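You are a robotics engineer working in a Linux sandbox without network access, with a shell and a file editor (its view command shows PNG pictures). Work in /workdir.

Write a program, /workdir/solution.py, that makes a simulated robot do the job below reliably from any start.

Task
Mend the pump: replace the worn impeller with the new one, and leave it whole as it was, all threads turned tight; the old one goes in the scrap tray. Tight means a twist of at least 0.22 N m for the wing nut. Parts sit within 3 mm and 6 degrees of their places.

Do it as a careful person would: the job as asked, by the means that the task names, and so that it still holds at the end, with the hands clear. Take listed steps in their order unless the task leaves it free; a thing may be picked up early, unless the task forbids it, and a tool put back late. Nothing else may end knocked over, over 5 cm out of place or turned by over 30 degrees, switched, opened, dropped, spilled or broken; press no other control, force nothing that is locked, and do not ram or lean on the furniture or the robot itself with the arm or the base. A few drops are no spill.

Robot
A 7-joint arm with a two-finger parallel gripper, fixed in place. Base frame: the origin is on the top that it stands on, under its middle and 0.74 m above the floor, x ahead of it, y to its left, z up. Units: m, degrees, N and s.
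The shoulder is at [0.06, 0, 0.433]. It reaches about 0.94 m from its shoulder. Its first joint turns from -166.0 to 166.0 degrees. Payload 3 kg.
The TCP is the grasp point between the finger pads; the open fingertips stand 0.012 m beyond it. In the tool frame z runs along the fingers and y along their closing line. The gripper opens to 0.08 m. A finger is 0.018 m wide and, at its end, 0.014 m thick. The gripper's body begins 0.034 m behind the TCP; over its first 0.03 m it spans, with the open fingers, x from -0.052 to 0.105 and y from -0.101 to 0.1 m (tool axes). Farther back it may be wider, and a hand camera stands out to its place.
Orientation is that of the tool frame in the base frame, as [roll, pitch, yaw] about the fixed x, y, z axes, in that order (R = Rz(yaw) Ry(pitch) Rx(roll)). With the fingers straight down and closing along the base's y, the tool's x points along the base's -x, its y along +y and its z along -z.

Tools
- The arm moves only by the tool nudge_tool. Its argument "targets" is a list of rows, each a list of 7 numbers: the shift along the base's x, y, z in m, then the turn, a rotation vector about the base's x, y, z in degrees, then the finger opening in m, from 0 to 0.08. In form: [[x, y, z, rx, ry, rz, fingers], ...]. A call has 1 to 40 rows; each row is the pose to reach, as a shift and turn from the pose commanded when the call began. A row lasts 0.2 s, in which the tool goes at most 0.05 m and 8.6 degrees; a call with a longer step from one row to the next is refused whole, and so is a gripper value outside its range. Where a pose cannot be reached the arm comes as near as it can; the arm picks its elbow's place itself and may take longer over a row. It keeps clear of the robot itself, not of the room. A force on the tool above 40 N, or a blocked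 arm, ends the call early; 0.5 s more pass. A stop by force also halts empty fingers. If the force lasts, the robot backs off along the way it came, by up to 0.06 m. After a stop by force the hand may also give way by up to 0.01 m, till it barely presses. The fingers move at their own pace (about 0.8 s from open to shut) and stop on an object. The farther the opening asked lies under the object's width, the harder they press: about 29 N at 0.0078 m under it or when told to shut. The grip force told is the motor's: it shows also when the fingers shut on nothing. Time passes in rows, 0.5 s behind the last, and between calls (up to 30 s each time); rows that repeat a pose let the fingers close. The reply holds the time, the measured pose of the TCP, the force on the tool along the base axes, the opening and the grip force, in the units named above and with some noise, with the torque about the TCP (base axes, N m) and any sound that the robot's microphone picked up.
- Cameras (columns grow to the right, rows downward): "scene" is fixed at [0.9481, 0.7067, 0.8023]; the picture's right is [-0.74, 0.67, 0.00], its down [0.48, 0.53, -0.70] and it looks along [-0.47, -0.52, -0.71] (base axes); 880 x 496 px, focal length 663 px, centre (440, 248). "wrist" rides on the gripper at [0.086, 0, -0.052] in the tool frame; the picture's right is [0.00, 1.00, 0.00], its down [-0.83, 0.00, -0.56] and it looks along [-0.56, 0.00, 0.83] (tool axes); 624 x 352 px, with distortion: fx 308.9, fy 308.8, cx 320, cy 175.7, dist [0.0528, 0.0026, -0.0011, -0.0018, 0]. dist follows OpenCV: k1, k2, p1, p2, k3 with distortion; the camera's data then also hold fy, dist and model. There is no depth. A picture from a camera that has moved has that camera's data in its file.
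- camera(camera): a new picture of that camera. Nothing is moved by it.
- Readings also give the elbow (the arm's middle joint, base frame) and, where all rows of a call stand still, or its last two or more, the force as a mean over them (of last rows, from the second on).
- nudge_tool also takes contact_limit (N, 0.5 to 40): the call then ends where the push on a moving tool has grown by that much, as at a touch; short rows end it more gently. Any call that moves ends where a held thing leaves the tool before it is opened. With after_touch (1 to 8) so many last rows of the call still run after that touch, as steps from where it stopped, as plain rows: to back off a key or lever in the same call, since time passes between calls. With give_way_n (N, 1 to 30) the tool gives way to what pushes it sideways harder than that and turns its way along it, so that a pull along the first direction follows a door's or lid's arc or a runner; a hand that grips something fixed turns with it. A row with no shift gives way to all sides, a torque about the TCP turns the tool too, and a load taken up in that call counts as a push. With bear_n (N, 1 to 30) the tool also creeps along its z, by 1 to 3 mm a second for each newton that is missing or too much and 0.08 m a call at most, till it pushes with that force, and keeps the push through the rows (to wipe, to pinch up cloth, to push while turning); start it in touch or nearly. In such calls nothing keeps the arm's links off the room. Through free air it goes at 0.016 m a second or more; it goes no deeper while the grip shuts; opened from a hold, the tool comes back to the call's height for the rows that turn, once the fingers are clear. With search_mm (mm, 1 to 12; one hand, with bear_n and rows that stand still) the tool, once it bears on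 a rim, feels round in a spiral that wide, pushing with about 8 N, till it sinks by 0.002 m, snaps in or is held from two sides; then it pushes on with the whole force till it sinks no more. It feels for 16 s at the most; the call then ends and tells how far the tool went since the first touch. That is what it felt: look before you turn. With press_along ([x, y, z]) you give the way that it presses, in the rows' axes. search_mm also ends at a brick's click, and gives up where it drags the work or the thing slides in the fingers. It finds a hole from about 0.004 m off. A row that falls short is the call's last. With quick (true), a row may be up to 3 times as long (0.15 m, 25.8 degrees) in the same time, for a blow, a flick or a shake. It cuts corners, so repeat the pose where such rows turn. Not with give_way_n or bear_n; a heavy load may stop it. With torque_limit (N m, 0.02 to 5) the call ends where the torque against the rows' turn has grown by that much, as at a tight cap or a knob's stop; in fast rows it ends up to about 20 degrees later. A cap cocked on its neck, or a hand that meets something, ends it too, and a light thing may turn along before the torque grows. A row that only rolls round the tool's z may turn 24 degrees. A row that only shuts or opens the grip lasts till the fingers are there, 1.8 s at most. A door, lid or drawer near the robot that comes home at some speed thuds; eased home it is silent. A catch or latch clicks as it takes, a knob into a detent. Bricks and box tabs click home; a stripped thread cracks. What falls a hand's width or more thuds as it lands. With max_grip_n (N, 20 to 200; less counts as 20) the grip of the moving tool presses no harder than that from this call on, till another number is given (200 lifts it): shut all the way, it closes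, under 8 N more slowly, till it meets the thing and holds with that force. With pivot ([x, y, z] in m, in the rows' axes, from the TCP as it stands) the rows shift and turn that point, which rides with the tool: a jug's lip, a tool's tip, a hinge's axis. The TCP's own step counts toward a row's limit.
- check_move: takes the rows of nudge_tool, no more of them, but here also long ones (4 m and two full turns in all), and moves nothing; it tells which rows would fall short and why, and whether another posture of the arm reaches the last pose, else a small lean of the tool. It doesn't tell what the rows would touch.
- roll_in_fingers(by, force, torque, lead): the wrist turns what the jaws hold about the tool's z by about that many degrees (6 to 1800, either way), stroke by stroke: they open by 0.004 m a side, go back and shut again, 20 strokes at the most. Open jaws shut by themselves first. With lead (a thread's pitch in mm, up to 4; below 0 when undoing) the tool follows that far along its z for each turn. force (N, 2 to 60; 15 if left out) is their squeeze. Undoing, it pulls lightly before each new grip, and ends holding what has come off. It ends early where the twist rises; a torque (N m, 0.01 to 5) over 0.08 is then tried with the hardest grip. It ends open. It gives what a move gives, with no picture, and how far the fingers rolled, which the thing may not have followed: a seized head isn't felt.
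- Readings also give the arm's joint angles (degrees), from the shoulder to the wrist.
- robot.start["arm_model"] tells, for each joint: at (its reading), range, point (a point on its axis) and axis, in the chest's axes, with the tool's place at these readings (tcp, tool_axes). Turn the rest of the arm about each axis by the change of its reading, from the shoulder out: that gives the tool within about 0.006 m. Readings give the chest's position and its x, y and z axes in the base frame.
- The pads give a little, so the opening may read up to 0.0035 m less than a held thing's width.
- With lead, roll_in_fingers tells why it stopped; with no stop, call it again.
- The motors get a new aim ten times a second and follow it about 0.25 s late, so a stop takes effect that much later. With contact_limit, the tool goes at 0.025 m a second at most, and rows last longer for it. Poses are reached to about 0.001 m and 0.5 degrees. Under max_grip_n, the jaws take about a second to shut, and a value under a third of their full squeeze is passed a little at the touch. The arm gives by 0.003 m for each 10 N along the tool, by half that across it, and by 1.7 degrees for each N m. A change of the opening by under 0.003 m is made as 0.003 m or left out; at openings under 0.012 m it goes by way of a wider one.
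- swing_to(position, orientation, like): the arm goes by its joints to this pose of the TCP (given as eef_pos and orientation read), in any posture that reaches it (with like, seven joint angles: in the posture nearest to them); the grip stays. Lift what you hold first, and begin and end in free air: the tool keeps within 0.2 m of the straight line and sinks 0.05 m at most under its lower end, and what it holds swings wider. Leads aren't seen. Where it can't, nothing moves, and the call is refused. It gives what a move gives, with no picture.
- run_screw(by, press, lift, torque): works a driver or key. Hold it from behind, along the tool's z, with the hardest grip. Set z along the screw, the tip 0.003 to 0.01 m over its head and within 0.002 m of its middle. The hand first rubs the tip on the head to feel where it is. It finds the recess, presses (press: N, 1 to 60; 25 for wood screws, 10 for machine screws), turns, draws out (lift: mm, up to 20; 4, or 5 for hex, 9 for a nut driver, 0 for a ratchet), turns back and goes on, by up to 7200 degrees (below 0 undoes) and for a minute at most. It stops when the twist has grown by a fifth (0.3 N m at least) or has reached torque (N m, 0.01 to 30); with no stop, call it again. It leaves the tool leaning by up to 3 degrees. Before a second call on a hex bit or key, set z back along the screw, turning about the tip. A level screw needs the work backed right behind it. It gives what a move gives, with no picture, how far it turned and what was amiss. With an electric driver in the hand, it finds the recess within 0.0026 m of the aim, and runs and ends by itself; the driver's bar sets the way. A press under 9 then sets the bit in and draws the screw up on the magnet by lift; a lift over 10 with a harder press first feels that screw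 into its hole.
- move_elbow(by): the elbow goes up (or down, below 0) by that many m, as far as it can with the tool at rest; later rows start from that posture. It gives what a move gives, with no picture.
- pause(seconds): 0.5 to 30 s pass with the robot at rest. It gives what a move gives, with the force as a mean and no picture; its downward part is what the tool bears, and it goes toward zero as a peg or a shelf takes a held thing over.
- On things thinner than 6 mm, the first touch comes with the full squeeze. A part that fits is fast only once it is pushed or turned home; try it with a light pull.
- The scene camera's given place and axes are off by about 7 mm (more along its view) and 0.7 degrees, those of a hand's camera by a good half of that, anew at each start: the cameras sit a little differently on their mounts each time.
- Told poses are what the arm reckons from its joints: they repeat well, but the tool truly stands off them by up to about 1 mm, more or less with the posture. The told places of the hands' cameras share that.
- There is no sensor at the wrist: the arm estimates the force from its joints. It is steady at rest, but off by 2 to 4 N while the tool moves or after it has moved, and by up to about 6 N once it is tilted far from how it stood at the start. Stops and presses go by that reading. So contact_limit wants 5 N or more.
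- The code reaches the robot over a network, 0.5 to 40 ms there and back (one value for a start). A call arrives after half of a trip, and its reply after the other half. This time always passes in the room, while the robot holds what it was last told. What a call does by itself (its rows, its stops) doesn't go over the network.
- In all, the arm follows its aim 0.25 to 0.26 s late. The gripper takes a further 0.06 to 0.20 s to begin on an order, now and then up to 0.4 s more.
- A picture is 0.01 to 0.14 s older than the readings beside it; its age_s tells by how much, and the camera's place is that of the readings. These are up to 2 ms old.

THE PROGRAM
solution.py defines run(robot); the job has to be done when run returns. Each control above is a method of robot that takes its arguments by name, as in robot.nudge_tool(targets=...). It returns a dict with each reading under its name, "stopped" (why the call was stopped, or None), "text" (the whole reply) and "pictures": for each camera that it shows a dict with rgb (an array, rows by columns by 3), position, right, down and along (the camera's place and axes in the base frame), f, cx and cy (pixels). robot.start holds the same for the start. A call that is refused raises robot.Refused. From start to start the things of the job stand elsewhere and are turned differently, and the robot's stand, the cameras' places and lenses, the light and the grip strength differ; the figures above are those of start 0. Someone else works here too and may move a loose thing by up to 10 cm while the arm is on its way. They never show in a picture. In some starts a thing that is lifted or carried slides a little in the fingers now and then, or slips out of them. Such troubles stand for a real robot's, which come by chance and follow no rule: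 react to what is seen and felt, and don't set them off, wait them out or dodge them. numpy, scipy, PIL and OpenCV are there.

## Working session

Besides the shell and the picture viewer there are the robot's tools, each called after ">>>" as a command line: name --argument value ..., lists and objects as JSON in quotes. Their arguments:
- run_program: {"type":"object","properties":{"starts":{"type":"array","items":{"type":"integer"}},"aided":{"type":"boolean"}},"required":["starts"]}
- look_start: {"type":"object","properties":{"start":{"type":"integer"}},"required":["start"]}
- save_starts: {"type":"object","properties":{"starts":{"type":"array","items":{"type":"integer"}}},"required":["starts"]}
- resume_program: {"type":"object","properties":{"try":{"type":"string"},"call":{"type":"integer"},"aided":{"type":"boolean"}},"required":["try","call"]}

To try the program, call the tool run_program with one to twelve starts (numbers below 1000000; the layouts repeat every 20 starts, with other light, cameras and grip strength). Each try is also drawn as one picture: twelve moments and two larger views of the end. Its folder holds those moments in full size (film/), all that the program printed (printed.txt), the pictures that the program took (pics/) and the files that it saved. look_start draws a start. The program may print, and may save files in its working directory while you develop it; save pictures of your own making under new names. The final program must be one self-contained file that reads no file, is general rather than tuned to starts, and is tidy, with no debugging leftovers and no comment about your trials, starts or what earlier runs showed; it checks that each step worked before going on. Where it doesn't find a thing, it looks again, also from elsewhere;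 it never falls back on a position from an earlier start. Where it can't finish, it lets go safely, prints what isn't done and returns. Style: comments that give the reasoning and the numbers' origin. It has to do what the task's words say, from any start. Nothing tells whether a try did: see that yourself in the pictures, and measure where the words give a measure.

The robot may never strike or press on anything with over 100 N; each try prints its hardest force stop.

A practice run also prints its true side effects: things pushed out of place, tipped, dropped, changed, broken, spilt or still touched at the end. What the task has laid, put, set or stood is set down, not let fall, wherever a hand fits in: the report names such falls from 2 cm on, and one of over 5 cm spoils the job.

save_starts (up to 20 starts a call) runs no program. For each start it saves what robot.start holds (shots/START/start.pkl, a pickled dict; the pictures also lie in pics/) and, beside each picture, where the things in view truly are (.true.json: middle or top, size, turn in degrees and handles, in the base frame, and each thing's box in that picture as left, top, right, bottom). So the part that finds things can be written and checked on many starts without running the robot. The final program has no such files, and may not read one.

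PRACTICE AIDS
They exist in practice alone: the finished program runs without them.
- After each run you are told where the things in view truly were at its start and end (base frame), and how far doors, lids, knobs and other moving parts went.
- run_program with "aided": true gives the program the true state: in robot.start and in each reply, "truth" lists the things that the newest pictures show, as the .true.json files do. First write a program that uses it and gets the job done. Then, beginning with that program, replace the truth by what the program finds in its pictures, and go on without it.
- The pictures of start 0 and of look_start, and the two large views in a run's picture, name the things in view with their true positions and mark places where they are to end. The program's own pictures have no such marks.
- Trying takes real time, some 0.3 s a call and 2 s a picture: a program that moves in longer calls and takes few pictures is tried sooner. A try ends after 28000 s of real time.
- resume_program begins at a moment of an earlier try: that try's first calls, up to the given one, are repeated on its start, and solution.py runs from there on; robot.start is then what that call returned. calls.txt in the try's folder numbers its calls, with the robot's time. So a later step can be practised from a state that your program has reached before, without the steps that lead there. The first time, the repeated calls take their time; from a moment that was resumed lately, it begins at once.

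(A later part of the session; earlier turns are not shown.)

```bash
cd /workdir; cat dev/p1_motion.py dev/p2_room.py
```

```text
from functools import cached_property, partial

import numpy as np
import cv2
from scipy.ndimage import gaussian_filter
from scipy.optimize import least_squares, minimize
from scipy.spatial.transform import Rotation as Rot

UP = np.array([0.0, 0.0, 1.0])


class Trouble(Exception):
    """A step did not work and cannot be put right."""


class Lost(Trouble):
    """A part has slipped out of the fingers, or does not stand where it was put."""


def wrap(angle, period=360.0):
    return (angle + period / 2) % period - period / 2


def heading(angle):
    return np.array([np.cos(np.radians(angle)), np.sin(np.radians(angle)), 0.0])


def angle_of(v):
    return float(np.degrees(np.arctan2(v[1], v[0])))


def spin(angle):
    return Rot.from_euler("z", angle, degrees=True).as_matrix()


def at_height(p, z):
    return np.array([p[0], p[1], z])


def flat_distance(p, q):
    return float(np.hypot(p[0] - q[0], p[1] - q[1]))


def best_first(hits):
    """Tuples that begin with a rating, in its order."""
    return sorted(hits, key=lambda hit: -hit[0])


class Pose:
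    """A place p and axes R."""

    def __init__(self, p, R=np.eye(3)):
        self.p, self.R = np.array(p, float), np.array(R, float)

    def __call__(self, points):
        return np.asarray(points, float) @ self.R.T + self.p

    def __matmul__(self, other):
        return Pose(self(other.p), self.R @ other.R)

    def inverse(self):
        return Pose(-self.R.T @ self.p, self.R.T)

    def moved(self, shift=(0, 0, 0), turn=(0, 0, 0)):
        """Shifted, and turned about its own origin by a rotation vector in degrees."""
        return Pose(self.p + shift, Rot.from_rotvec(turn, degrees=True).as_matrix() @ self.R)

    @property
    def yaw(self):
        return angle_of(self.R[:, 0])

    @property
    def tilt(self):
        return float(np.degrees(np.arccos(np.clip(self.R[2, 2], -1, 1))))


# ---------------------------------------------------------------- the arm

SHOULDER = np.array([0.06, 0.0, 0.433])
CAMERA_IN_TOOL = np.array([0.086, 0.0, -0.052])
VIEW_IN_TOOL = np.array([-0.56, 0.0, 0.83])
FINGERTIP = 0.012          # the fingertips stand this far beyond the TCP
STIFFNESS = 3300.0         # N/m along the tool: it gives 0.003 m for each 10 N
TRAVEL_Z = 0.16            # what hangs 0.03 under the TCP still clears the nuts' top at 0.118


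def hand(p, yaw, lean=0.0):
    """Tool pose with the fingers down and the hand camera looking along the heading `yaw`.

    The jaws close across that heading. A lean tips the hand about the closing
    line toward the heading, which raises the camera."""
    return Pose(p, spin(yaw) @ Rot.from_euler("y", lean, degrees=True).as_matrix() @ np.diag([-1.0, 1.0, -1.0]))


def view(target, distance, yaw, lean=0.0):
    """Tool pose from which the hand camera looks at a point from this distance."""
    R = hand(target, yaw, lean).R
    return Pose(target - R @ (CAMERA_IN_TOOL + distance * VIEW_IN_TOOL), R)


def hand_yaw(pose):
    return angle_of(pose.R[:, 1]) - 90.0


def hand_lean(pose):
    return float(np.degrees(np.arctan2(pose.R[2, 0], -pose.R[2, 2])))


def bearing(p):
    return angle_of(np.asarray(p) - SHOULDER)


def wrist_turn(pose):
    """The hand's yaw against the arm's plane. The last joint allows -119 to 209, middle 45."""
    return wrap(hand_yaw(pose) - bearing(pose.p) - 45.0) + 45.0


class Kinematics:
    """The arm's chain, from robot.start["arm_model"]."""

    def __init__(self, start):
        model, chest = start["arm_model"], np.array(start["chest position"])
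        self.zero, self.range = np.array(model["at"]), np.array(model["range"])
        self.points = np.array(model["point"]) + chest
        self.axes = np.array(model["axis"]) / np.linalg.norm(model["axis"], axis=1)[:, None]
        self.tool = Pose(np.array(model["tcp"]) + chest, Rot.from_matrix(np.array(model["tool_axes"]).T).as_matrix())

    def forward(self, joints):
        turns = Rot.from_rotvec(self.axes * (joints - self.zero)[:, None], degrees=True).as_matrix()
        link, points, axes = Pose(np.zeros(3)), [], []
        for point, axis, R in zip(self.points, self.axes, turns):
            points.append(link(point))
            axes.append(link.R @ axis)
            link = link @ Pose(point - R @ point, R)
        return link @ self.tool, np.array(points), np.array(axes)

    def upright(self, pose):
        """Joint angles for a pose with the elbow up and the wrist unflipped, or None."""
        joints = np.array([bearing(pose.p), 30.0, 0.0, 130.0, 0.0, 20.0, -wrist_turn(pose)])
        weight = np.array([1, 1, 0.3, 1, 0.3, 1, 1])   # the two twisting joints move least
        for _ in range(40):
            tool, points, axes = self.forward(joints)
            error = np.r_[pose.p - tool.p, 0.3 * Rot.from_matrix(pose.R @ tool.R.T).as_rotvec()]
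            if np.linalg.norm(error) < 3e-4:
                inside = np.all((joints > self.range[:, 0] + 3) & (joints < self.range[:, 1] - 3))
                return joints if inside else None
            J = np.vstack([np.cross(axes, tool.p - points).T, 0.3 * axes.T]) * weight
            step = np.degrees(weight * (J.T @ np.linalg.solve(J @ J.T + 1e-5 * np.eye(6), error)))
            joints = joints + step * min(1.0, 15.0 / np.abs(step).max())
        return None

    def reaches(self, pose):
        """Under about -5 degrees at the sixth joint the arm takes to a flipped wrist, and can't reach out again."""
        joints = self.upright(pose)
        return joints is not None and joints[5] > -5 and joints[3] > 35


class Arm:
    """Moves of the tool, and its latest readings."""

    def __init__(self, robot):
        self.robot, self.reply = robot, robot.start
        self.kinematics = Kinematics(robot.start)
        self.opening = 0.08
        self.carrying = False
        # Rows count from the commanded pose. The measured one lies some 0.0003 m off it, anew with each move,
        # which is much against the fits' play; so the commanded pose is reckoned along.
        self.aim = self.pose

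    @property
    def pose(self):
        return Pose(self.p, Rot.from_euler("xyz", self.reply["orientation"], degrees=True).as_matrix())

    @property
    def p(self):
        return np.array(self.reply["eef_pos"])

    @property
    def yaw(self):
        return hand_yaw(self.pose)

    @property
    def width(self):
        return self.reply["width"]

    @property
    def twist(self):
        return self.reply["torque"][2]

    def send(self, rows, **options):
        """Run these rows. Returns why they were stopped, or None."""
        rows = np.array(rows, float)
        self.reply = self.robot.nudge_tool(targets=rows.tolist(), **options)
        stopped, shift, turn = self.reply["stopped"], rows[-1, :3], rows[-1, 3:6]
        if stopped and "contact_limit" in options:   # it stays on the rows' line
            share = (self.p - self.aim.p) @ shift / (shift @ shift + 1e-12)
            self.aim = self.aim.moved(share * shift, share * turn)
        else:
            self.aim = self.pose if stopped or "bear_n" in options else self.aim.moved(shift, turn)
        if self.carrying and (self.width < 0.0015 or "left the tool" in (stopped or "")):
            self.carrying = False
            raise Lost("the part slipped out of the fingers")
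        return stopped

    def shift(self, by=(0, 0, 0), turn=0.0, step=0.02, turn_step=8.0, rest=0, **options):
        """Shift, and roll about the vertical, from the commanded pose."""
        by = np.array(by, float)
        n = max(1, int(np.ceil(max(np.linalg.norm(by) / step, abs(turn) / turn_step) - 1e-9)))
        n = min(n, 40 - rest)
        rows = [[*(by * k / n), 0, 0, turn * k / n, self.opening] for k in range(1, n + 1)]
        return self.send(rows + rows[-1:] * rest, **options)

    def roll(self, turn, pitch=0.0, step=23.0, **options):
        """Roll the upright tool, following a thread's pitch. Only a true roll is allowed such long rows."""
        try:
            return self.shift(UP * pitch * turn / 360, turn, turn_step=step, rest=1, **options)
        except self.robot.Refused:
            return self.shift(UP * pitch * turn / 360, turn, rest=1, **options)

    def jaws(self, opening):
        self.opening, self.carrying = opening, False
        for _ in range(3):   # a finger's first touch on a fixed thing may count as a force stop
            if not self.shift(max_grip_n=200):
                break

    def miss(self, goal):
        """How far the tool is from a pose, in m; a degree counts as a millimetre."""
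        here = self.pose
        return max(np.linalg.norm(goal.p - here.p), np.degrees(Rot.from_matrix(goal.R @ here.R.T).magnitude()) / 1000)

    def follow(self, path, rest=1, **options):
        """Go through these poses, which lie a row's step apart at most."""
        for first in range(0, len(path), 38):
            rows = [[*(q.p - self.aim.p), *Rot.from_matrix(q.R @ self.aim.R.T).as_rotvec(degrees=True), self.opening]
                    for q in path[first:first + 38]]
            if self.send(rows + rows[-1:] * rest, **options):
                return self.reply["stopped"]
            if not options:   # in free air the readings slowly trim the reckoning, and at once if the arm fell short
                here, share = self.pose, 1.0 if self.miss(self.aim) > 0.003 else 0.15
                turn = Rot.from_matrix(here.R @ self.aim.R.T).as_rotvec(degrees=True)
                self.aim = self.aim.moved(share * (here.p - self.aim.p), share * turn)
        return None

    def line(self, goal, step=0.03, **options):
        """Straight to a pose by the shortest turn."""
        shift, turn = goal.p - self.aim.p, Rot.from_matrix(goal.R @ self.aim.R.T).as_rotvec(degrees=True)
        n = max(1, int(np.ceil(max(np.linalg.norm(shift) / step, np.linalg.norm(turn) / 8.0))))
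        return self.follow([self.aim.moved(shift * k / n, turn * k / n) for k in range(1, n + 1)], **options)

    def at_height(self, z):
        return Pose(at_height(self.aim.p, z), self.aim.R)

    def rise(self, z):
        if self.p[2] < z - 0.004 and self.line(self.at_height(z), rest=0):
            raise Trouble("the hand was stopped on its way up")

    def arc(self, goal, z):
        """Rows at the height z round the shoulder to above a pose. The hand turns as its last joint allows,
        and upright if it turns far: a lean toward the forearm's line would flip the wrist."""
        ends = np.array([[bearing(q.p), flat_distance(q.p, SHOULDER), max(z, q.p[2]), wrist_turn(q), hand_lean(q)]
                         for q in (self.aim, goal)])
        if abs(ends[1, 3] - ends[0, 3]) > 45 and np.abs(ends[:, 4]).max() > 2:
            ends = ends[[0, 0, 1, 1]]
            ends[1:3, 1], ends[1:3, 4] = np.clip(ends[1:3, 1], 0.4, 0.72), 0
        path = []
        for first, change in zip(ends, np.diff(ends, axis=0)):
            length = np.linalg.norm([np.radians(change[0]) * ends[:, 1].max(), change[1], change[2]])
            n = max(1, int(np.ceil(max(length / 0.035, np.hypot(change[0] + change[3], change[4]) / 7.5))))
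            path += [hand(at_height(SHOULDER + r * heading(b), height), b + turn, lean)
                     for b, r, height, turn, lean in first + np.outer(np.arange(1, n + 1) / n, change)]
        return path

    def unflip(self):
        """Wind a flipped wrist back, high over the bench: the fifth joint first, with the sixth kept bent."""
        self.rise(0.3)
        now, out = np.array(self.reply["joint angles"]), bearing(self.p)
        goal = self.kinematics.upright(hand(at_height(SHOULDER + 0.45 * heading(out), 0.35), out + 45))
        between = np.r_[goal[:5], -25, goal[6]]
        offset = self.kinematics.forward(now)[0].inverse() @ self.aim
        self.follow([self.kinematics.forward(joints)[0] @ offset
                     for joints in (*np.linspace(now, between, 70), *np.linspace(between, goal, 16))])

    def travel(self, goal, z):
        """Up to the height z, across, and straight down to a pose in free air."""
        self.rise(z)
        for _ in range(3):
            path = self.arc(goal, z)
            stopped = self.follow(path, rest=0)
            # Near the base the elbow drifts sideways, and in the end that flips the wrist.
            if abs(self.reply["joint angles"][4]) > 35:
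                self.reply = self.robot.move_elbow(by=0.2)
            if abs(self.reply["joint angles"][4]) > 110 and not stopped:
                self.unflip()
            elif stopped or self.miss(path[-1]) < 0.005:
                break
        if stopped or self.line(goal) or self.miss(goal) > 0.006:
            raise Trouble("the arm did not get to its place")

    def feel_to(self, goal, step=0.003):
        """Slowly to a pose. False where a touch ends the way; as the force reading jitters, it has to come twice."""
        for _ in range(4):
            before = self.p
            if not self.line(goal, step, contact_limit=7):
                return True
            if np.linalg.norm(self.p - before) < 0.0015:
                break
        return False

    def lower(self, z, step=0.002):
        """Straight down till the tool touches, to the height z at most. True if it touched."""
        return not self.feel_to(self.at_height(z), step)

    def press(self, force):
        """From a touch, push down with about this force till the tool sinks no more, and ease off."""
        for _ in range(8):
            z = self.p[2]
            self.shift(UP * (z - force / STIFFNESS - self.aim.p[2]), step=0.002, rest=1)
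            if z - self.p[2] < 0.0005:
                break
        self.shift(UP * (self.p[2] - self.aim.p[2]), rest=1)


# ---------------------------------------------------------------- room for the hand

def block_points(x, y, z, gap=0.012):
    """Points on the skin of a box."""
    axes = [np.linspace(lo, hi, max(2, int(np.ceil((hi - lo) / gap)) + 1)) for lo, hi in (x, y, z)]
    grid = np.stack(np.meshgrid(*axes, indexing="ij"), -1)
    skin = np.ones(grid.shape[:3], bool)
    skin[1:-1, 1:-1, 1:-1] = False
    return grid[skin]


# The hand in tool axes. Its outer bounds are given; the split into boxes is read off the scene pictures.
HAND_POINTS = np.vstack([
    block_points((-0.022, 0.022), (-0.101, 0.101), (-0.060, -0.034)),         # body
    block_points((-0.032, 0.032), (-0.101, 0.101), (-0.105, -0.060)),
    block_points((-0.052, -0.022), (-0.020, 0.020), (-0.086, -0.046)),        # box on its back
    block_points((0.070, 0.096), (-0.018, 0.018), (-0.086, -0.050)),          # camera
    block_points((0.096, 0.107), (-0.018, 0.018), (-0.080, -0.066)),
    block_points((0.032, 0.070), (-0.010, 0.010), (-0.102, -0.068)),          # its stalk
    block_points((-0.050, 0.050), (-0.060, 0.060), (-0.200, -0.105), 0.025),  # wrist
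    block_points((-0.065, 0.065), (-0.065, 0.065), (-0.340, -0.200), 0.035)])


def finger_points(opening):
    """A finger is 0.018 wide, 0.014 thick at its end and about twice that at its root."""
    return np.array([[x, side * (opening / 2 + share * thick), z]
                     for z, thick in ((0.012, 0.014), (0.002, 0.014), (-0.010, 0.017), (-0.022, 0.023), (-0.034, 0.028))
                     for side in (-1, 1) for share in (0, 0.5, 1) for x in (-0.009, 0, 0.009)])


def box(pose, x, y, z):
    """Distance function of a box with these bounds in the axes of a pose."""
    bounds, back = np.array([x, y, z]), pose.inverse()

    def distance(points):
        beyond = np.abs(back(points) - bounds.mean(1)) - (bounds[:, 1] - bounds[:, 0]) / 2
        return np.linalg.norm(np.maximum(beyond, 0), axis=-1) + np.minimum(beyond.max(-1), 0)
    return distance


def column(foot, radius, top):
    """Distance function of an upright cylinder."""
    def distance(points):
        beyond = np.stack([np.hypot(points[..., 0] - foot[0], points[..., 1] - foot[1]) - radius,
                           points[..., 2] - top], -1)
        return np.linalg.norm(np.maximum(beyond, 0), axis=-1) + np.minimum(beyond.max(-1), 0)
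    return distance


def clearance(points, obstacles):
    return min(float(distance(points).min()) for distance in obstacles)


# The plate that the robot is bolted to, measured in the scene pictures.
STAND = box(Pose(np.zeros(3)), (-0.21, 0.145), (-0.14, 0.22), (0.0, 0.105))


def room(pose, opening, obstacles):
    """The gap between the hand at this pose and the nearest obstacle, or between its body and the bench."""
    body = pose(HAND_POINTS)
    return min(clearance(np.vstack([body, pose(finger_points(opening))]), obstacles), body[:, 2].min())
```

```bash
cd /workdir; cat dev/p3_sight.py dev/p4_parts.py
```

```text
# ---------------------------------------------------------------- seeing

class Picture:
    """A picture with its camera. Colours are kept as log ratios, which shade doesn't change."""

    def __init__(self, data, mount=None, white=None):
        self.rgb = data["rgb"]
        self.told = Pose(data["position"], Rot.from_matrix(np.c_[data["right"], data["down"], data["along"]]).as_matrix())
        self.camera = self.told @ mount if mount else self.told
        self.lens = np.array([[data["f"], 0, data["cx"]], [0, data.get("fy", data["f"]), data["cy"]], [0, 0, 1.0]])
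        self.dist = np.array(data.get("dist", np.zeros(5)), float)
        self.size = np.array(self.rgb.shape[1::-1])
        self.likeness = {}   # by shape
        # The offset keeps the grain in deep shadow from looking like colour.
        logs = np.log(cv2.GaussianBlur(self.rgb.astype(np.float32), (0, 0), 0.7) + 4)
        self.logs, ratios = logs, logs[..., ::2] - logs[..., 1:2]
        self.white = self.grey_of(ratios) if white is None else white
        self.red, self.blue = np.moveaxis(ratios - self.white, -1, 0)
        # Polished metal that mirrors a lamp has no colour left. The sensor's white is 240.
        dim = min(1.3 * np.median(self.rgb[..., 1]), 215)
        self.glare = np.clip((np.exp(logs[..., 1]) - dim) / (235 - dim), 0, 1).astype(np.float32)

    @staticmethod
    def grey_of(ratios):
        """The colour cast: the commonest colour near neutral, which is the bench's."""
        ratios, grey = ratios[::4, ::4].reshape(-1, 2), np.zeros(2, np.float32)
        for reach in (0.35, 0.2, 0.12, 0.08):
            near = np.linalg.norm(ratios - grey, axis=1) < reach
            grey = np.median(ratios[near], axis=0) if near.any() else grey
        return grey

    @cached_property
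    def grain(self):
        """The direction of the edges as (cos, sin) of its doubled angle, fading out where there is no edge."""
        across, down = cv2.Sobel(self.logs, -1, 1, 0) / 8, cv2.Sobel(self.logs, -1, 0, 1) / 8
        xx, yy, xy = (across * across).mean(-1), (down * down).mean(-1), (across * down).mean(-1)
        return cv2.GaussianBlur(np.dstack([xx - yy, 2 * xy]) / (xx + yy + 0.03 ** 2)[..., None], (0, 0), 0.8)

    def project(self, points, camera=None):
        camera = camera or self.camera
        local = (np.asarray(points, float) - camera.p) @ camera.R
        depth = np.maximum(local[..., 2], 0.01)
        x, y = local[..., 0] / depth, local[..., 1] / depth
        k1, k2, p1, p2, k3 = self.dist
        r2 = np.minimum(x * x + y * y, 4.0)
        radial = 1 + r2 * (k1 + r2 * (k2 + r2 * k3))
        x, y = x * radial + 2 * p1 * x * y + p2 * (r2 + 2 * x * x), y * radial + p1 * (r2 + 2 * y * y) + 2 * p2 * x * y
        return np.stack([x, y], -1) * np.diag(self.lens)[:2] + self.lens[:2, 2]

    def rays(self, pixels):
        flat = cv2.undistortPoints(np.asarray(pixels, float).reshape(-1, 1, 2), self.lens, self.dist)[:, 0]
        return np.c_[flat, np.ones(len(flat))] @ self.camera.R.T

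    def on_level(self, pixel, z):
        ray = self.rays(pixel)[0]
        return self.camera.p + ray * (z - self.camera.p[2]) / ray[2]

    def shows(self, pixels, margin=2):
        return np.all((pixels >= margin) & (pixels < self.size - margin), axis=-1)


def sample(image, pixels):
    pixels = pixels.astype(np.float32)
    return cv2.remap(image, pixels[..., 0], pixels[..., 1], cv2.INTER_LINEAR, borderMode=cv2.BORDER_REPLICATE)


def squares(middle, reach, cell):
    """The middles of the level squares that cover a circle."""
    count = np.ceil(reach / cell - 0.5)
    steps = np.arange(-count, count + 1) * cell
    return [middle + [x, y, 0] for x in steps for y in steps if np.hypot(x, y) < reach + cell]


def drum(radius, bottom, top, x=0.0, sides=24):
    ring = np.array([radius * heading(360.0 * k / sides) + [x, 0, 0] for k in range(sides)])
    return np.vstack([ring + UP * bottom, ring + UP * top])


def plate(corners, thickness):
    """An upright plate with these (x, z) corners."""
    return np.array([[x, side * thickness / 2, z] for x, z in corners for side in (-1, 1)])


def star(count, *pieces):
    return [piece @ spin(360.0 * k / count).T for k in range(count) for piece in pieces]


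class Shape:
    """A thing's outside as convex pieces about the middle of its foot, and its colour.

    `hue` weighs the red and blue log ratios so that grey gives 0 and the thing about 1 or more.
    `tilts` are the turns about its x axis at which it comes to rest: upright, on its side, and others."""

    def __init__(self, pieces, period, hue, tilts=(0,), shiny=False):
        self.pieces, self.period, self.hue, self.tilts, self.shiny = pieces, period, hue, tilts, shiny
        self.corners = np.vstack(pieces)
        self.radius, self.height = np.hypot(*self.corners[:, :2].T).max(), self.corners[:, 2].max()

    def middle(self, pose):
        return pose(UP * self.height / 2)

    def resting(self, place, yaw, tilt):
        """The pose with its middle over a place and its lowest corner at that place's height."""
        pose = Pose(np.zeros(3), spin(yaw) @ Rot.from_euler("x", tilt, degrees=True).as_matrix())
        return pose.moved(place - at_height(self.middle(pose), pose(self.corners)[:, 2].min()))

    def colour(self, picture):
        return self.hue[0] * picture.red + self.hue[1] * picture.blue + self.shiny * picture.glare

    def likeness(self, picture):
        if self not in picture.likeness:
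            picture.likeness[self] = np.clip(self.colour(picture), 0, 1.2)
        return picture.likeness[self]

    def hulls(self, picture, pose):
        """Each piece's outline in the picture, as corners of the shape and as pixels."""
        for piece in self.pieces:
            pixels = picture.project(pose(piece))
            order = cv2.convexHull(pixels.astype(np.float32), returnPoints=False)[:, 0]
            yield piece[order], pixels[order]

    def outline(self, picture, pose):
        """Points of the shape along its outline, 2 pixels apart, and the outward directions there."""
        points, pixels, normals, owner, walls = [], [], [], [], []
        for k, (corners, hull) in enumerate(self.hulls(picture, pose)):
            sides = np.roll(hull, -1, 0) - hull
            length = np.linalg.norm(sides, axis=1) + 1e-9
            outward = np.c_[sides[:, 1], -sides[:, 0]] / length[:, None]
            way = np.r_[0, np.cumsum(length)]
            stops = np.arange(0, way[-1], max(2.0, way[-1] / 300))
            side = np.searchsorted(way, stops, "right") - 1
            share = ((stops - way[side]) / length[side])[:, None]
            points.append(corners[side] + share * (np.roll(corners, -1, 0) - corners)[side])
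            pixels.append(hull[side] + share * sides[side])
            normals.append(outward[side])
            owner.append(np.full(len(side), k))
            walls.append((outward, np.sum(outward * hull, 1)))
        points, pixels, normals, owner = map(np.concatenate, (points, pixels, normals, owner))
        free = picture.shows(pixels, 4)
        for k, (outward, offset) in enumerate(walls):
            free &= (owner == k) | (((pixels + 2 * normals) @ outward.T - offset).max(1) > 1.0)
        return points[free], normals[free]

    def edges(self, picture, pose, reach):
        """Outline points, their directions, the pixels where the colour ends, and the share that has such an end."""
        points, normals = self.outline(picture, pose)
        if len(points) < 8:
            return points[:0], normals[:0], normals[:0], 0.0
        pixels = picture.project(pose(points))
        along = np.arange(-reach - 2, reach + 2.1, 0.25)
        profile = sample(self.likeness(picture), pixels[:, None] + along[:, None] * normals[:, None])
        total = np.cumsum(profile, axis=1) - profile / 2
        drop = (2 * total[:, 8:-8] - total[:, :-16] - total[:, 16:]) / 8   # from 2 pixels inside to 2 outside
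        at = np.argmax(drop, axis=1)
        good = (drop.max(1) > 0.2) & (at > 0) & (at < drop.shape[1] - 1)
        found = pixels + along[at + 8, None] * normals
        return points[good], normals[good], found[good], good.mean()

    def slide(self, picture, pose, reach):
        """Slide the shape's silhouette over the picture by up to `reach` m. Returns the best match and its pose."""
        hulls = [hull for _, hull in self.hulls(picture, pose)]
        middle = self.middle(pose)
        scale = picture.lens[0, 0] / np.linalg.norm(middle - picture.camera.p)
        rim, window = int(3 + 0.2 * self.radius * scale), int(2 + reach * scale)
        low = np.floor(np.vstack(hulls).min(0)).astype(int) - rim
        size = np.ceil(np.vstack(hulls).max(0)).astype(int) + rim - low
        if size.max() > picture.size[0]:
            return 0.0, pose
        silhouette = np.zeros(size[::-1], np.uint8)
        for hull in hulls:
            cv2.fillConvexPoly(silhouette, np.round((hull - low) * 16).astype(np.int32), 255, cv2.LINE_AA, 4)
        silhouette = cv2.GaussianBlur(silhouette.astype(np.float32) / 255, (0, 0), 1.0)
        silhouette -= silhouette.mean()
        patch = cv2.warpAffine(self.likeness(picture), np.c_[np.eye(2), window - low], tuple(size + 2 * window))
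        # Correlation, with a floor under the spread so that faint stains don't count.
        mean, square = (cv2.blur(image, tuple(size), anchor=(0, 0))[:2 * window + 1, :2 * window + 1]
                        for image in (patch, patch * patch))
        spread = np.sqrt(np.maximum(square - mean * mean, 0) + 0.05 * silhouette.var())
        match = cv2.matchTemplate(patch, silhouette, cv2.TM_CCORR) / (silhouette.size * silhouette.std() * spread)
        _, score, _, at = cv2.minMaxLoc(match)
        moved = picture.on_level(picture.project(middle) + np.array(at) - window, middle[2])
        return score, pose.moved(moved - middle)

    def coloured(self, picture, place, cell):
        """Whether the shape's colour shows in the square of this size about a place."""
        steps = np.linspace(-0.6 * cell, 0.6 * cell, int(cell / 0.002))
        pixels = picture.project(place + np.array([[[x, y, self.height / 2] for x in steps] for y in steps]))
        return np.sum((sample(self.likeness(picture), pixels) > 0.5) & picture.shows(pixels)) >= 4

    def yaws(self, tilt=0):
        """Turns to try: from one to the next the rim moves by about 0.004 m."""
        period = 360 if tilt % 180 else self.period
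        return np.arange(0, period, np.clip(0.25 / self.radius, 6, 15)) if period else [0.0]

    def search(self, picture, near, reach, z=0.0):
        """Where the shape may stand at the height z within `reach` of a place: (match, pose), best first."""
        cell, found = max(self.radius, 0.03), []
        for place in squares(at_height(near, z), reach, cell):
            if self.coloured(picture, place, cell):
                score, pose = max((self.slide(picture, Pose(place, spin(yaw)), 0.7 * cell) for yaw in self.yaws()),
                                  key=lambda hit: hit[0])
                if score > 0.4 and flat_distance(pose.p, near) < reach:
                    found.append((score, pose))
        best = []
        for score, pose in best_first(found):
            if all(flat_distance(pose.p, other.p) > self.radius for _, other in best):
                best.append((score, pose))
        return best

    def fit(self, pictures, pose, play=(0.02, 0.02, 0, 0, 0, 30)):
        """Lay the outline on the colour's edges. `play` tells how far each of the three shifts (m) and
        turns (degrees) may be off. Returns the pose and the share of the outline that is borne out."""
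        play = np.array(play, float) * [1, 1, 1, 1, 1, self.period > 0]
        start, x, free = pose, np.zeros(np.count_nonzero(play)), np.diag(play)[:, play > 0]

        def posed(x):
            return start.moved(*np.split(free @ x, 2))

        for reach in (6, 4, 2, 2):
            seen = [(picture, self.edges(picture, posed(x), reach)) for picture in pictures]
            x = least_squares(lambda x: np.concatenate([misses(q, posed(x), e) for q, e in seen] + [x]),
                              x, loss="cauchy", f_scale=reach / 4, max_nfev=8).x
        return posed(x), float(np.mean([edges[3] for _, edges in seen]))

    def turned(self, pictures, pose):
        """The pose turned about its axis so that the outline crosses the most contrast, of whatever colour."""
        def contrast(picture, pose):
            points, normals = self.outline(picture, pose)
            pixels = picture.project(pose(points))[:, None] + np.arange(-2, 2.1)[:, None] * normals[:, None]
            profile = sample(picture.logs, pixels) if len(points) else np.zeros((1, 5, 3))
            return np.minimum(np.linalg.norm(profile[:, 2:] - profile[:, :-2], axis=-1).max(1), 0.5).mean()

        poses = [pose.moved(turn=UP * turn) for turn in np.arange(-self.period / 2, self.period / 2, 2.0)]
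        return max(poses, key=lambda pose: sum(contrast(picture, pose) for picture in pictures))

    def agreement(self, pictures, pose, shifts=np.zeros((1, 3))):
        """For each shift of the pose: the share of the outline that runs along edges with the shape's colour
        inside, whatever lies behind it. The two best pictures count, as it may be hidden in a third."""
        middle, shares = self.middle(pose), []
        for picture in pictures:
            points, normals = (values[::1 + len(values) // 200] for values in self.outline(picture, pose))
            if len(points) < 20:
                shares.append(np.zeros(len(shifts)))
                continue
            pixels = picture.project(pose(points)) + (picture.project(middle + shifts) - picture.project(middle))[:, None]
            (x, y), grain = normals.T, sample(picture.grain, pixels)
            inside = np.minimum(2 * sample(self.likeness(picture), pixels - 1.5 * normals), 1) * picture.shows(pixels)
            shares.append(np.mean(inside * (grain[..., 0] * (x * x - y * y) + grain[..., 1] * 2 * x * y), axis=1))
        return np.sort(shares, axis=0)[-2:].mean(0)

    def scan(self, pictures, place, cell, tilt):
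        """The best agreement, and its pose, for the shape resting with this tilt in the square about a place."""
        steps = np.arange(-cell / 2, cell / 2 + 1e-4, 0.0017)
        shifts = np.array([[x, y, 0] for x in steps for y in steps])
        poses = [self.resting(place, yaw, tilt) for yaw in self.yaws(tilt)]
        scores = np.array([self.agreement(pictures, pose, shifts) for pose in poses])
        turn, shift = np.unravel_index(np.argmax(scores), scores.shape)
        return scores.max(), poses[turn].moved(shifts[shift])

    def settle(self, pictures, pose):
        """The best agreement near a pose, and its pose: the thing may lean on something."""
        def posed(x):   # in m at the middle and at the rim
            turned = pose.moved(turn=np.degrees(x[3:] / self.radius))
            moved = turned.moved(self.middle(pose) - self.middle(turned) + x[:3])
            return moved.moved(UP * max(0.0, -moved(self.corners)[:, 2].min()))   # not into the bench

        best = minimize(lambda x: -self.agreement(pictures, posed(x))[0], np.zeros(6), method="Nelder-Mead",
                        options={"initial_simplex": 0.004 * np.eye(7, 6, -1), "maxfev": 300})
        return -best.fun, posed(best.x)

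    def askew(self, pictures, near):
        """The best agreement at any tilt, and its pose. The shape is laid, turned every way, into the space that
        has its colour in the pictures, so that colour has to be its own; the best turns are fitted to the edges."""
        cell, corner = 0.003, at_height(near - 0.15, 0)
        grid = corner + cell * np.moveaxis(np.indices((100, 100, 45)), 0, -1)
        colours = [sample(self.likeness(picture), pixels) * picture.shows(pixels)
                   for picture in pictures for pixels in [picture.project(grid.reshape(100, -1, 3))]]
        space = gaussian_filter(np.minimum(np.sort(colours, axis=0)[:2].mean(0), 1).reshape(grid.shape[:3]), 0.7)
        thickest = grid.reshape(-1, 3)[np.argmax(gaussian_filter(space, 0.4 * self.radius / cell, mode="constant"))]
        middles = thickest + self.radius / 10 * (np.indices((7, 7, 7)).reshape(3, -1).T - 3)
        inner = np.vstack([(piece[::len(piece) // 8] + piece.mean(0)) / 2 for piece in self.pieces]) - UP * self.height / 2
        hits = []
        for R in Rot.random(1500, random_state=0).as_matrix():
            cells = np.round((middles[:, None] + inner @ R.T - corner) / cell).astype(int)
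            filled = space.take(np.ravel_multi_index(cells.T, space.shape, mode="clip")).mean(0)
            hits.append((filled.max(), Pose(middles[np.argmax(filled)] - R[:, 2] * self.height / 2, R)))
        poses = [self.fit(pictures, pose, (0.01, 0.01, 0.01, 15, 15, 15))[0] for _, pose in best_first(hits)[:12]]
        return best_first((self.agreement(pictures, pose)[0], pose) for pose in poses)[0]


class GreyShape(Shape):
    """A shape as grey as the bench. Its silhouette is faint, so the edges of the end that shows count too."""

    def __init__(self, like):
        super().__init__(like.pieces, like.period, None, like.tilts)
        self.ends = [Shape([np.clip(piece, [-1, -1, z], [1, 1, z + 0.0002]) for piece in like.pieces], like.period, None)
                     for z in (0, like.height - 0.0002)]

    def colour(self, picture):
        return 1 - np.hypot(picture.red, picture.blue) / 0.4

    def outline(self, picture, pose):
        end = self.ends[int(pose.inverse()(picture.camera.p)[2] > self.height / 2)]
        return tuple(map(np.concatenate, zip(super().outline(picture, pose), end.outline(picture, pose))))


def misses(picture, pose, edges, camera=None):
    """How many pixels the outline lies off the edges that were found for it."""
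    points, normals, found, _ = edges
    return np.sum((picture.project(pose(points), camera) - found) * normals, axis=1)


def calibrate(pictures, shape, pose):
    """Where the hand camera truly sits, and where the shape stands, from views of it from several sides.

    The camera's told place is off by some millimetres, most of all along its view, and half a degree."""
    play = np.array([0.003, 0.003, 0.006, 0.4, 0.4, 0.4, 0.01, 0.01, 3.0])

    def unpack(x):
        x = x * play
        return Pose(np.zeros(3)).moved(x[:3], x[3:6]), pose.moved([x[6], x[7], 0], [0, 0, x[8]])

    def errors(x):
        mount, placed = unpack(x)
        return np.concatenate([misses(q, placed, edges, q.told @ mount) for q, edges in seen] + [x])

    x = np.zeros(9)
    for reach in (14, 8, 4, 2, 2):
        mount, placed = unpack(x)
        for picture in pictures:
            picture.camera = picture.told @ mount
        seen = [(picture, shape.edges(picture, placed, reach)) for picture in pictures]
        x = least_squares(errors, x, loss="cauchy", f_scale=reach / 4, max_nfev=10).x
    return (*unpack(x), min(edges[3] for _, edges in seen))


# ---------------------------------------------------------------- the parts

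STUD_CIRCLE = 0.056
BOARD_TOP = 0.018
YOKE = Shape(star(3, plate([(0, 0), (0, 0.007), (STUD_CIRCLE, 0), (STUD_CIRCLE, 0.007)], 0.0158),
                  drum(0.0103, 0, 0.007, STUD_CIRCLE)) + [drum(0.0117, 0, 0.0235)], 120, (1.8, 1.8), (0, 180))
CUP = Shape([np.vstack([drum(0.029, 0, 0.030, sides=48), drum(0.027, 0, 0.032, sides=48)])], 0, (0.7, -1.2), (0, 90))
IMPELLER = Shape(star(6, plate([(0, 0), (0, 0.02), (0.021, 0), (0.021, 0.02)], 0.003),
                      drum(0.0023, 0, 0.02, 0.0207, 8)) + [drum(0.0126, 0, 0.02)], 60, (-1.0, 1.2), (0, 90))
WORN_IMPELLER = GreyShape(IMPELLER)
NUT = Shape(star(2, plate([(0.006, 0), (0.0137, 0.005), (0.017, 0.0123), (0.0154, 0.018), (0.0105, 0.0175), (0.006, 0.0085)],
                          0.0028)) + [drum(0.0076, 0, 0.0086)], 180, (-2.0, -2.3), (0, 122, 90, 180), shiny=True)
TRAY = Shape([np.vstack([drum(0.012, 0, 0.03, sides=12) + [x, y, 0] for x in (-0.063, 0.063) for y in (-0.043, 0.043)])],
             180, (-2.0, -2.3))
BOARD = Shape([np.array([[x, y, z] for x in (-0.1, 0.1) for y in (-0.07, 0.07) for z in (0, BOARD_TOP)])], 180, (1.5, -1.5))
STUD_ANGLES = (30.0, 150.0, 270.0)
# Heights over the bench at which the parts' feet stand on the pump.
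CUP_SEAT, IMPELLER_SEAT, YOKE_SEAT, NUT_SEAT = 0.060, 0.066, 0.093, 0.100
TRAY_FLOOR = 0.004
TOPPLE = 43.0   # let go at a smaller tilt, a part drops on its foot; the wing nut's limit is the least, 49


class Part:
    """A thing of the job, how the jaws take it, and where it is.

    They hold it `width` apart, come round it `opening` apart with the TCP `grip_z` over its foot,
    and hold it true when the hand's yaw against its own is one of `yaws`. It goes home under `push` (N)."""

    def __init__(self, name, shape, width=None, opening=None, grip_z=None, yaws=(), push=8):
        self.name, self.shape, self.push = name, shape, push
        self.width, self.opening, self.grip_z, self.yaws = width, opening, grip_z, yaws
        self.topple = 72.0 if shape is YOKE else TOPPLE
        self.pose = None      # of its foot, where it stood last
        self.seat = None      # the same on the pump
        self.in_hand = None   # the same in tool axes, while it is held

    def grip(self, yaw, lean=0.0):
        return hand(self.pose(UP * self.grip_z), yaw, lean)

    @property
    def has_vanes(self):
        return self.shape in (IMPELLER, WORN_IMPELLER)

    def level_holds(self):
        """Where the jaws can take it across its axis as it lies, with a level closing line: (point, hand's yaw)."""
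        pose, middle = self.pose, UP * self.shape.height / 2
        if self.shape is YOKE:   # by the knob, or by an arm's end
            holds = ([(UP * (self.grip_z + 0.004), angle) for angle in range(0, 180, 20)]
                     + [(STUD_CIRCLE * heading(angle) + UP * 0.0035, angle + 90) for angle in (0, 120, 240)])
        elif self.shape is CUP:  # near the rim, if that is up
            holds = [(middle - UP * 0.01 * (pose.tilt > 120), angle) for angle in range(0, 180, 20)]
        else:                    # by the tips of the vanes or the wings
            holds = [(middle, angle) for angle in range(0, 180, self.shape.period)]
        lines = [(pose(point), pose.R @ heading(angle)) for point, angle in holds]
        return [(point, angle_of(line) + side) for point, line in lines if abs(line[2]) < 0.37 for side in (-90, 90)]

    def turn_over(self):
        self.pose = self.pose @ Pose(UP * self.shape.height, np.diag([1.0, -1.0, -1.0]))

    def arms(self):
        return [box(self.pose @ Pose(np.zeros(3), spin(angle)), (0, YOKE.radius), (-0.01, 0.01), (0, 0.008))
                for angle in (0, 120, 240)]

    def solids(self):
        p, shape = self.pose.p, self.shape
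        if shape is TRAY:
            return [box(self.pose @ Pose(np.zeros(3), spin(angle)), (half - 0.004, half), (-across, across), (0, 0.03))
                    for angle, half, across in ((0, 0.075, 0.055), (90, 0.055, 0.075), (180, 0.075, 0.055), (270, 0.055, 0.075))]
        if shape is YOKE:
            return self.arms() + [column(p, 0.012, p[2] + shape.height)]
        return [column(p, shape.radius, p[2] + shape.height)]


def wing_nut(name):
    """Held by two flats of its eight-sided hub, with the fingertips 0.002 over its foot."""
    return Part(name, NUT, 0.0141, 0.042, 0.014, (-22.5, 22.5, 157.5, 202.5))


def impeller(name, shape, opening):
    """Held by the tips of two opposite vanes. It may be a push fit on the shaft."""
    return Part(name, shape, 0.0449, opening, 0.017, range(30, 360, 60), push=25)
```

```bash
cd /workdir; cat dev/p5_bench.py
```

```text
# ---------------------------------------------------------------- the bench

BENCH_EDGE = 0.165   # the board is screwed down with its middle this far from the bench's front edge


def stereo_points(first, second):
    """Points in space from two pictures that were taken a few centimetres apart."""
    greys = []
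    for picture in (first, second):   # local contrast only, as the hand's shadow moves with it
        grey = np.log(cv2.cvtColor(picture.rgb, cv2.COLOR_RGB2GRAY).astype(np.float32) + 10)
        greys.append(np.clip(128 + 200 * (grey - cv2.GaussianBlur(grey, (0, 0), 12)), 0, 255).astype(np.uint8))
    here = cv2.goodFeaturesToTrack(greys[0], 800, 0.02, 5)
    if here is None:
        return np.zeros((0, 3))
    guess = second.project([first.on_level(pixel, 0.07) for pixel in here]).astype(np.float32).reshape(here.shape)
    there, tracked, _ = cv2.calcOpticalFlowPyrLK(greys[0], greys[1], here, guess, winSize=(13, 13), maxLevel=2,
                                                 flags=cv2.OPTFLOW_USE_INITIAL_FLOW)
    a, b, base = first.rays(here), second.rays(there), second.camera.p - first.camera.p
    across = np.cross(a, b)
    depth = np.sum(np.cross(base, b) * across, 1) / (np.sum(across * across, 1) + 1e-12)
    points = first.camera.p + depth[:, None] * a
    met = np.linalg.norm(second.project(points) - there[:, 0], axis=1) < 0.7
    return points[met & (depth > 0.08) & (tracked[:, 0] > 0)]


def leaning_face(points):
    """The placard among points in space: a pose on its foot line with z up its face and y out of it,
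    and the stretch of x that was seen. None if no leaning plane holds enough of them."""
    if len(points) < 25:
        return None
    trios = points[np.random.default_rng(0).integers(len(points), size=(600, 3))]
    normals = np.cross(trios[:, 1] - trios[:, 0], trios[:, 2] - trios[:, 0])
    normals /= np.linalg.norm(normals, axis=1)[:, None] + 1e-12
    near = np.abs(normals @ points.T - np.sum(normals * trios[:, 0], 1)[:, None]) < 0.006
    face = points[near[np.argmax(near.sum(1) * (np.abs(np.abs(normals[:, 2]) - 0.45) < 0.3))]]
    for _ in range(3):
        if len(face) < 20:
            return None
        middle = face.mean(0)
        out = np.linalg.svd(face - middle, full_matrices=False)[2][2]
        face = points[np.abs((points - middle) @ out) < 0.007]
    out *= np.sign(out[2])
    along = np.cross(out, UP) / np.hypot(out[0], out[1])
    up = np.cross(along, out)
    pose = Pose(middle - up * middle[2] / up[2], np.c_[along, out, up])
    return pose, np.percentile(pose.inverse()(face)[:, 0], [1, 99])


class Bench:
    """What stands where, kept up to date by looking, and the hand's ways between those things."""

    def __init__(self, arm):
        self.arm = arm
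        self.mount = self.white = None
        self.pump = None        # pose under the shaft, x along the hose barbs, with a stud at -y
        self.clamped = True     # whether the yoke and the nuts have to be reckoned with
        self.furniture = [STAND]
        self.lying = []         # the loose things that lie on the bench
        self.tray = Part("scrap tray", TRAY)

    def picture(self):
        return Picture(self.arm.robot.camera(camera="wrist")["pictures"]["wrist"], self.mount, self.white)

    def scene(self):
        return Picture(self.arm.robot.camera(camera="scene")["pictures"]["scene"])

    # -- room

    def obstacles(self, without=None):
        return self.fixtures() + [solid for part in self.lying if part is not without for solid in part.solids()]

    def fixtures(self):
        things = [*self.furniture,
                  box(self.pump, (-0.1, 0.1), (-0.07, 0.07), (0, BOARD_TOP)),    # board
                  box(self.pump, (-0.052, 0.052), (-0.052, 0.052), (0, 0.026)),  # foot
                  box(self.pump, (-0.087, 0.087), (-0.011, 0.011), (0, 0.046)),  # hose barbs
                  column(self.pump.p, 0.03, 0.118 if self.clamped else 0.093)]
        for angle in STUD_ANGLES:
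            spoke = self.pump @ Pose(np.zeros(3), spin(angle))
            stud = spoke([STUD_CIRCLE, 0, 0])
            things += [box(spoke, (-0.04, -0.01), (-0.055, 0.055), (0, 0.061)),   # a side of the flange
                       column(stud, 0.013, 0.061), column(stud, 0.008, 0.094), column(stud, 0.004, 0.112)]
            if self.clamped:
                things += [box(spoke, (0, STUD_CIRCLE), (-0.008, 0.008), (0, 0.101)), column(stud, 0.018, 0.119)]
        return things

    def go(self, goal, low=TRAVEL_Z):
        """To a pose in free air, across at the lowest height from `low` on that leaves the hand room."""
        obstacles = self.obstacles()
        for z in (low, TRAVEL_Z, 0.21, 0.26, 0.31):
            if z >= low and min(room(q, self.arm.opening, obstacles) for q in self.arm.arc(goal, z)[::-2]) > 0.012:
                break
        self.arm.travel(goal, z)

    def look_from_above(self, place, turn=0.0):
        """A picture from over the placard's top, as nearly straight down as the arm reaches; else None."""
        for lean in (34, 20, 0, -10):
            pose = view(at_height(place, 0), 0.42 / np.cos(np.radians(34 - lean)), bearing(place) + turn, lean)
            if self.arm.kinematics.reaches(pose):
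                self.arm.travel(pose, 0.33)
                return self.picture()
        return None

    # -- the first look round

    def pump_in(self, picture, near, reach):
        """The red yoke on its wooden board. Either alone has look-alikes in the room and on the placard."""
        best = (1.15, None)
        for score, yoke in YOKE.search(picture, near, reach, YOKE_SEAT)[:4]:
            for angle in STUD_ANGLES:
                pose = Pose(at_height(yoke.p, 0), spin(yoke.yaw - angle))
                total = score + BOARD.slide(picture, pose, 0.01)[0]
                if total > best[0]:
                    best = (total, pose)
        return best[1]

    def find_pump(self, scene):
        pump = self.pump_in(scene, SHOULDER, 0.75)
        start = bearing(self.arm.p)
        ring = [SHOULDER + 0.38 * heading(b) for b in sorted(range(-100, 101, 40), key=lambda b: abs(b - start))]
        for place in ([pump.p] if pump else []) + ring:
            picture = self.look_from_above(place)
            pump = picture and self.pump_in(picture, place, 0.3)
            if pump:
                self.white = picture.white
                return pump
        raise Trouble("the pump is not to be seen")

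    def survey(self):
        """Find the pump and the placard, and calibrate the hand camera on the yoke. Returns the close views."""
        self.pump = self.find_pump(Picture(self.arm.robot.start["pictures"]["scene"]))
        out = bearing(self.pump.p)
        # Two stereo pairs from above. The way between them also shows how the camera is rolled.
        above = []
        for side in (-0.08, -0.05, 0.05, 0.08):
            self.arm.travel(view(self.pump.p + side * heading(out + 90), 0.42, out, 34), 0.3)
            above.append(self.picture())
        yoke, _ = YOKE.fit(above, self.pump @ Pose(UP * YOKE_SEAT, spin(STUD_ANGLES[0])))
        # Views from several sides tell the camera's offset from the yoke's.
        close = []
        for turn, lean, further in ((-60, 0, 0.0), (0, 30, 0.0), (60, 0, 0.0), (100, 0, 0.08), (150, 0, 0.0)):
            self.arm.travel(view(yoke.p + further * heading(out), 0.17, out + turn, lean), 0.17)
            close.append(self.picture())
        self.mount, yoke, share = calibrate(above + close, YOKE, yoke)
        if share < 0.4:
            raise Trouble("the views of the yoke don't agree")
        self.pump = Pose(at_height(yoke.p, 0), spin(yoke.yaw - STUD_ANGLES[0]))

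        points = np.vstack([stereo_points(*above[:2]), stereo_points(*above[2:])])
        apart = np.linalg.norm(points[:, :2] - self.pump.p[:2], axis=1) > 0.12
        face = leaning_face(points[apart & (points[:, 2] > 0.012) & (points[:, 2] < 0.25)])
        if face:
            # It is an A3 sheet, 0.42 by 0.297, with a blank margin. Where the pictures end it may go on.
            pose, (low, high) = face
            ends = [end if any(q.shows(q.project(pose([end, 0, 0.08])), 12) for q in above) else furthest
                    for end, furthest in ((low - 0.05, min(low, high - 0.42)), (high + 0.05, max(high, low + 0.42)))]
            self.furniture.append(box(pose, ends, (-0.25, 0.003), (-0.2, 0.3)))
        return above, close

    # -- keeping track of loose things

    def on_bench(self, p):
        """Whether a place is on the bench's free top, not on the board or among the furniture."""
        x, y, _ = self.pump.inverse()(p)
        return (abs(x) > 0.1 or abs(y) > 0.07) and y < BENCH_EDGE and clearance(p + UP * 0.005, self.furniture) > 0

    @staticmethod
    def hidden(p, picture, things):
        """Whether one of these things stands between the camera and a place: what shows there is then a piece of it."""
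        way = (picture.camera.p - p) / (picture.camera.p[2] - p[2])
        return clearance(p + np.outer(np.arange(0.008, 0.125, 0.003), way), things) < 0

    def sighted(self, part, picture, near, reach):
        """Whether the picture shows the part within `reach` of a place. If so, its pose is brought up to date."""
        shape = part.shape
        others = [other.pose.p for other in self.lying if other is not part and other.shape is shape]

        def candidates():
            if part.pose is not None:
                yield *shape.slide(picture, part.pose, 0.004), self.fixtures()
            for hit in shape.search(picture, near, reach):
                yield *hit, self.obstacles(without=part)

        for score, pose, things in candidates():
            if (score > 0.6 and self.on_bench(pose.p) and not self.hidden(pose.p, picture, things)
                    and all(flat_distance(pose.p, p) > 0.012 for p in others)):
                pose, share = shape.fit([picture], pose)
                if share > 0.5:
                    if part.pose is not None and shape.period:   # of the turns that look alike, the least
                        turn = pose.yaw - part.pose.yaw
                        pose = pose.moved(turn=UP * (wrap(turn, shape.period) - turn))
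                    part.pose = pose
                    return True
        return False

    def recheck(self, picture):
        """Someone else works here too: follow the things in this picture that have been moved."""
        for part in self.lying:
            if picture.shows(picture.project(part.pose(part.shape.corners))).all():
                self.sighted(part, picture, part.pose.p, 0.12)

    def locate(self, part, near, pictures=()):
        """Find a part anywhere on the bench: in these pictures, else by looking from ever more places."""
        if not any(self.sighted(part, picture, near, 0.45) for picture in pictures):
            round_pump = [self.pump([x, y, 0]) for x, y in ((0.2, 0), (-0.18, 0), (0, -0.15), (0, 0.12), (0.35, 0),
                                                            (-0.2, 0.12), (-0.2, -0.15), (0.2, -0.2))]
            for place, turn in [(near, 0), (near, 90)] + [(p, turn) for turn in (0, 90) for p in round_pump]:
                picture = self.look_from_above(place, turn)
                if picture and self.sighted(part, picture, place, 0.3):
                    break
            else:
                if not self.sighted(part, self.scene(), near, 0.45):
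                    raise Lost(f"the {part.name} is not to be seen")
        if part not in self.lying:
            self.lying.append(part)

    # -- finding what has fallen

    def views(self, place):
        """Pictures of a place from up to three sides, and the points in space that a step aside tells at each."""
        pictures, points, obstacles, target = [], np.zeros((0, 3)), self.obstacles(), at_height(place, 0.03)
        for turn in (-20, 70, 160):
            poses = (view(target, far, bearing(place) + turn, lean) for far in (0.27, 0.36, 0.44) for lean in (8, 25, -12))
            for pair in ((pose, pose.moved(0.03 * pose.R[:, 1])) for pose in poses):
                if all(self.arm.kinematics.reaches(q) and room(q, 0.08, obstacles) > 0.015 for q in pair):
                    self.go(pair[0], pair[0].p[2])
                    pictures.append(self.picture())
                    self.arm.line(pair[1])
                    points = np.vstack([points, stereo_points(pictures[-1], self.picture())])
                    break
        return pictures, points

    def levels(self, part, place):
        """The heights at which a part may rest in the square about a place."""
        x, y, _ = np.abs(self.pump.inverse()(place))
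        on_pump = (CUP_SEAT, part.seat.p[2], part.seat.p[2] + (0.006 if part.shape is NUT else 0.016))
        return [0.0] * int(x > 0.075 or y > 0.045) + [BOARD_TOP] * int(x < 0.125 and y < 0.095) + [
            z for z in on_pump if np.hypot(x, y) < 0.085]

    def fallen_in(self, pictures, points, part, near, others):
        """The best agreement for the part within 0.125 of a place, by these views, and how it lies then."""
        shape, cell, hits = part.shape, 0.05, []
        taken = self.furniture + [solid for other in others for solid in other.solids()]
        # Many edges look like the grey part's, so there has to stand something that nothing else accounts for.
        gaps = np.min([distance(points) for distance in taken + self.fixtures()] + [points[:, 2] - 0.003], axis=0)
        loose = points[(gaps > 0.004) | (np.hypot(*(points - self.pump.p)[:, :2].T) < 0.03)]

        def may_be(middle, reach):
            return shape.hue or np.sum(np.linalg.norm(loose - middle, axis=1) < reach) >= 5

        for square in squares(near, 0.1, cell):
            for place in (at_height(square, z) for z in self.levels(part, square)):
                if may_be(place + UP * 0.02, cell) and sum(shape.coloured(picture, place, cell) for picture in pictures) > 1:
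                    hits += [shape.scan(pictures, place, cell, tilt) for tilt in shape.tilts]
        hits = [(score, pose) for score, pose in hits
                if clearance(shape.middle(pose), taken) > 0.003 and may_be(shape.middle(pose), shape.radius + 0.004)]
        rated = [(0, 0, None)]
        if shape in (YOKE, IMPELLER):
            score, pose = shape.askew(pictures, near)
            rated.append((score, score, pose))
        for _, pose in best_first(hits)[:6]:   # most land upright, and flat unless it fits clearly better
            score, leaning = shape.settle(pictures, pose)
            flat = shape.resting(at_height(shape.middle(leaning), pose(shape.corners)[:, 2].min()), leaning.yaw, pose.tilt)
            for score, bonus, found in ((score, 0, leaning), (shape.agreement(pictures, flat)[0], 0.06, flat)):
                rated.append((score + bonus + 0.06 * (pose.tilt < 1), score, found))
        return best_first(rated)[0][1:]

    def find_fallen(self, part, near, others):
        """Bring the pose of a dropped part up to date. It may have rolled, so the search widens."""
        self.arm.jaws(0.08)
        hits = [(0.3, None)]
        for place in sorted(squares(at_height(near, 0), 0.2, 0.2), key=lambda p: flat_distance(p, near)):
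            if self.pump.inverse()(place)[1] < BENCH_EDGE + 0.05 and flat_distance(place, SHOULDER) > 0.2:
                pictures, points = self.views(place)
                for picture in pictures:
                    self.recheck(picture)
                if len(pictures) > 1:
                    hits.append(self.fallen_in(pictures, points, part, place, others))
                if hits[-1][0] > 0.44:   # the parts agree by about 0.6, clutter by up to 0.4
                    break
        pose = best_first(hits)[0][1]
        if pose is None:
            raise Trouble(f"the {part.name} has fallen and is not to be seen")
        part.pose = pose

    # -- free places

    def taken(self, part):
        """What a part that is set down has to keep off."""
        return self.obstacles(without=part) + [box(self.tray.pose, (-0.075, 0.075), (-0.055, 0.055), (0, 0.03))]

    def free_spots(self, part, waiting=()):
        """Open places on the bench within the upright hand's reach, best first. Larger parts that wait choose before."""
        grid = np.array([[x, y, 0] for x in np.arange(-0.2, 0.4, 0.005) for y in np.arange(-0.25, BENCH_EDGE, 0.005)])
        reach = np.linalg.norm((self.pump(grid) - SHOULDER)[:, :2], axis=1)
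        grid, reach = (values[(reach > 0.38) & (reach < 0.75)] for values in (grid, reach))
        spots = self.pump(grid)
        things = self.taken(part) + [column(other.pose.p, YOKE.radius, 0.03) for other in self.lying if other.shape is YOKE]
        free = np.min([distance(spots + UP * 0.003) for distance in things]
                      + [BENCH_EDGE - 0.01 - grid[:, 1], grid[:, 1] + 0.2], axis=0)
        # The hand's body, 0.06 up, wants 0.11 all round in order to turn; and a part should stay in reach if moved.
        overhead = np.min([distance(spots + UP * 0.06) for distance in self.fixtures()], axis=0)
        comfort = (0.5 * np.minimum(overhead, 0.075) + 0.1 * np.minimum(overhead, 0.11)
                   - 0.03 * np.maximum(reach - 0.63, 0) - 0.02 * ((reach < 0.4) | (reach > 0.73))
                   - 0.1 * np.maximum(grid[:, 1] - BENCH_EDGE + 0.12, 0))   # from near the edge it might roll off
        for chooser in sorted([part, *waiting], key=lambda q: -q.shape.radius):
            gap = free - chooser.shape.radius
            for_fingers = max(chooser.opening / 2 + 0.018 - chooser.shape.radius, 0.008)
            worth = np.minimum(gap, for_fingers) + 0.02 * np.minimum(gap, 0.04) + comfort - 0.1 * (gap < 0.004)
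            worth[free < min(chooser.shape.radius, 0.03)] = -np.inf   # at need the yoke's arms go between things
            if chooser is part:
                break
            free = np.minimum(free, np.linalg.norm(spots - spots[np.argmax(worth)], axis=1) - chooser.shape.radius)
        best = []
        while len(best) < 20 and np.isfinite(worth).any():
            best.append(spots[np.argmax(worth)])
            worth[np.linalg.norm(spots - best[-1], axis=1) < 0.025] = -np.inf
        return best
```

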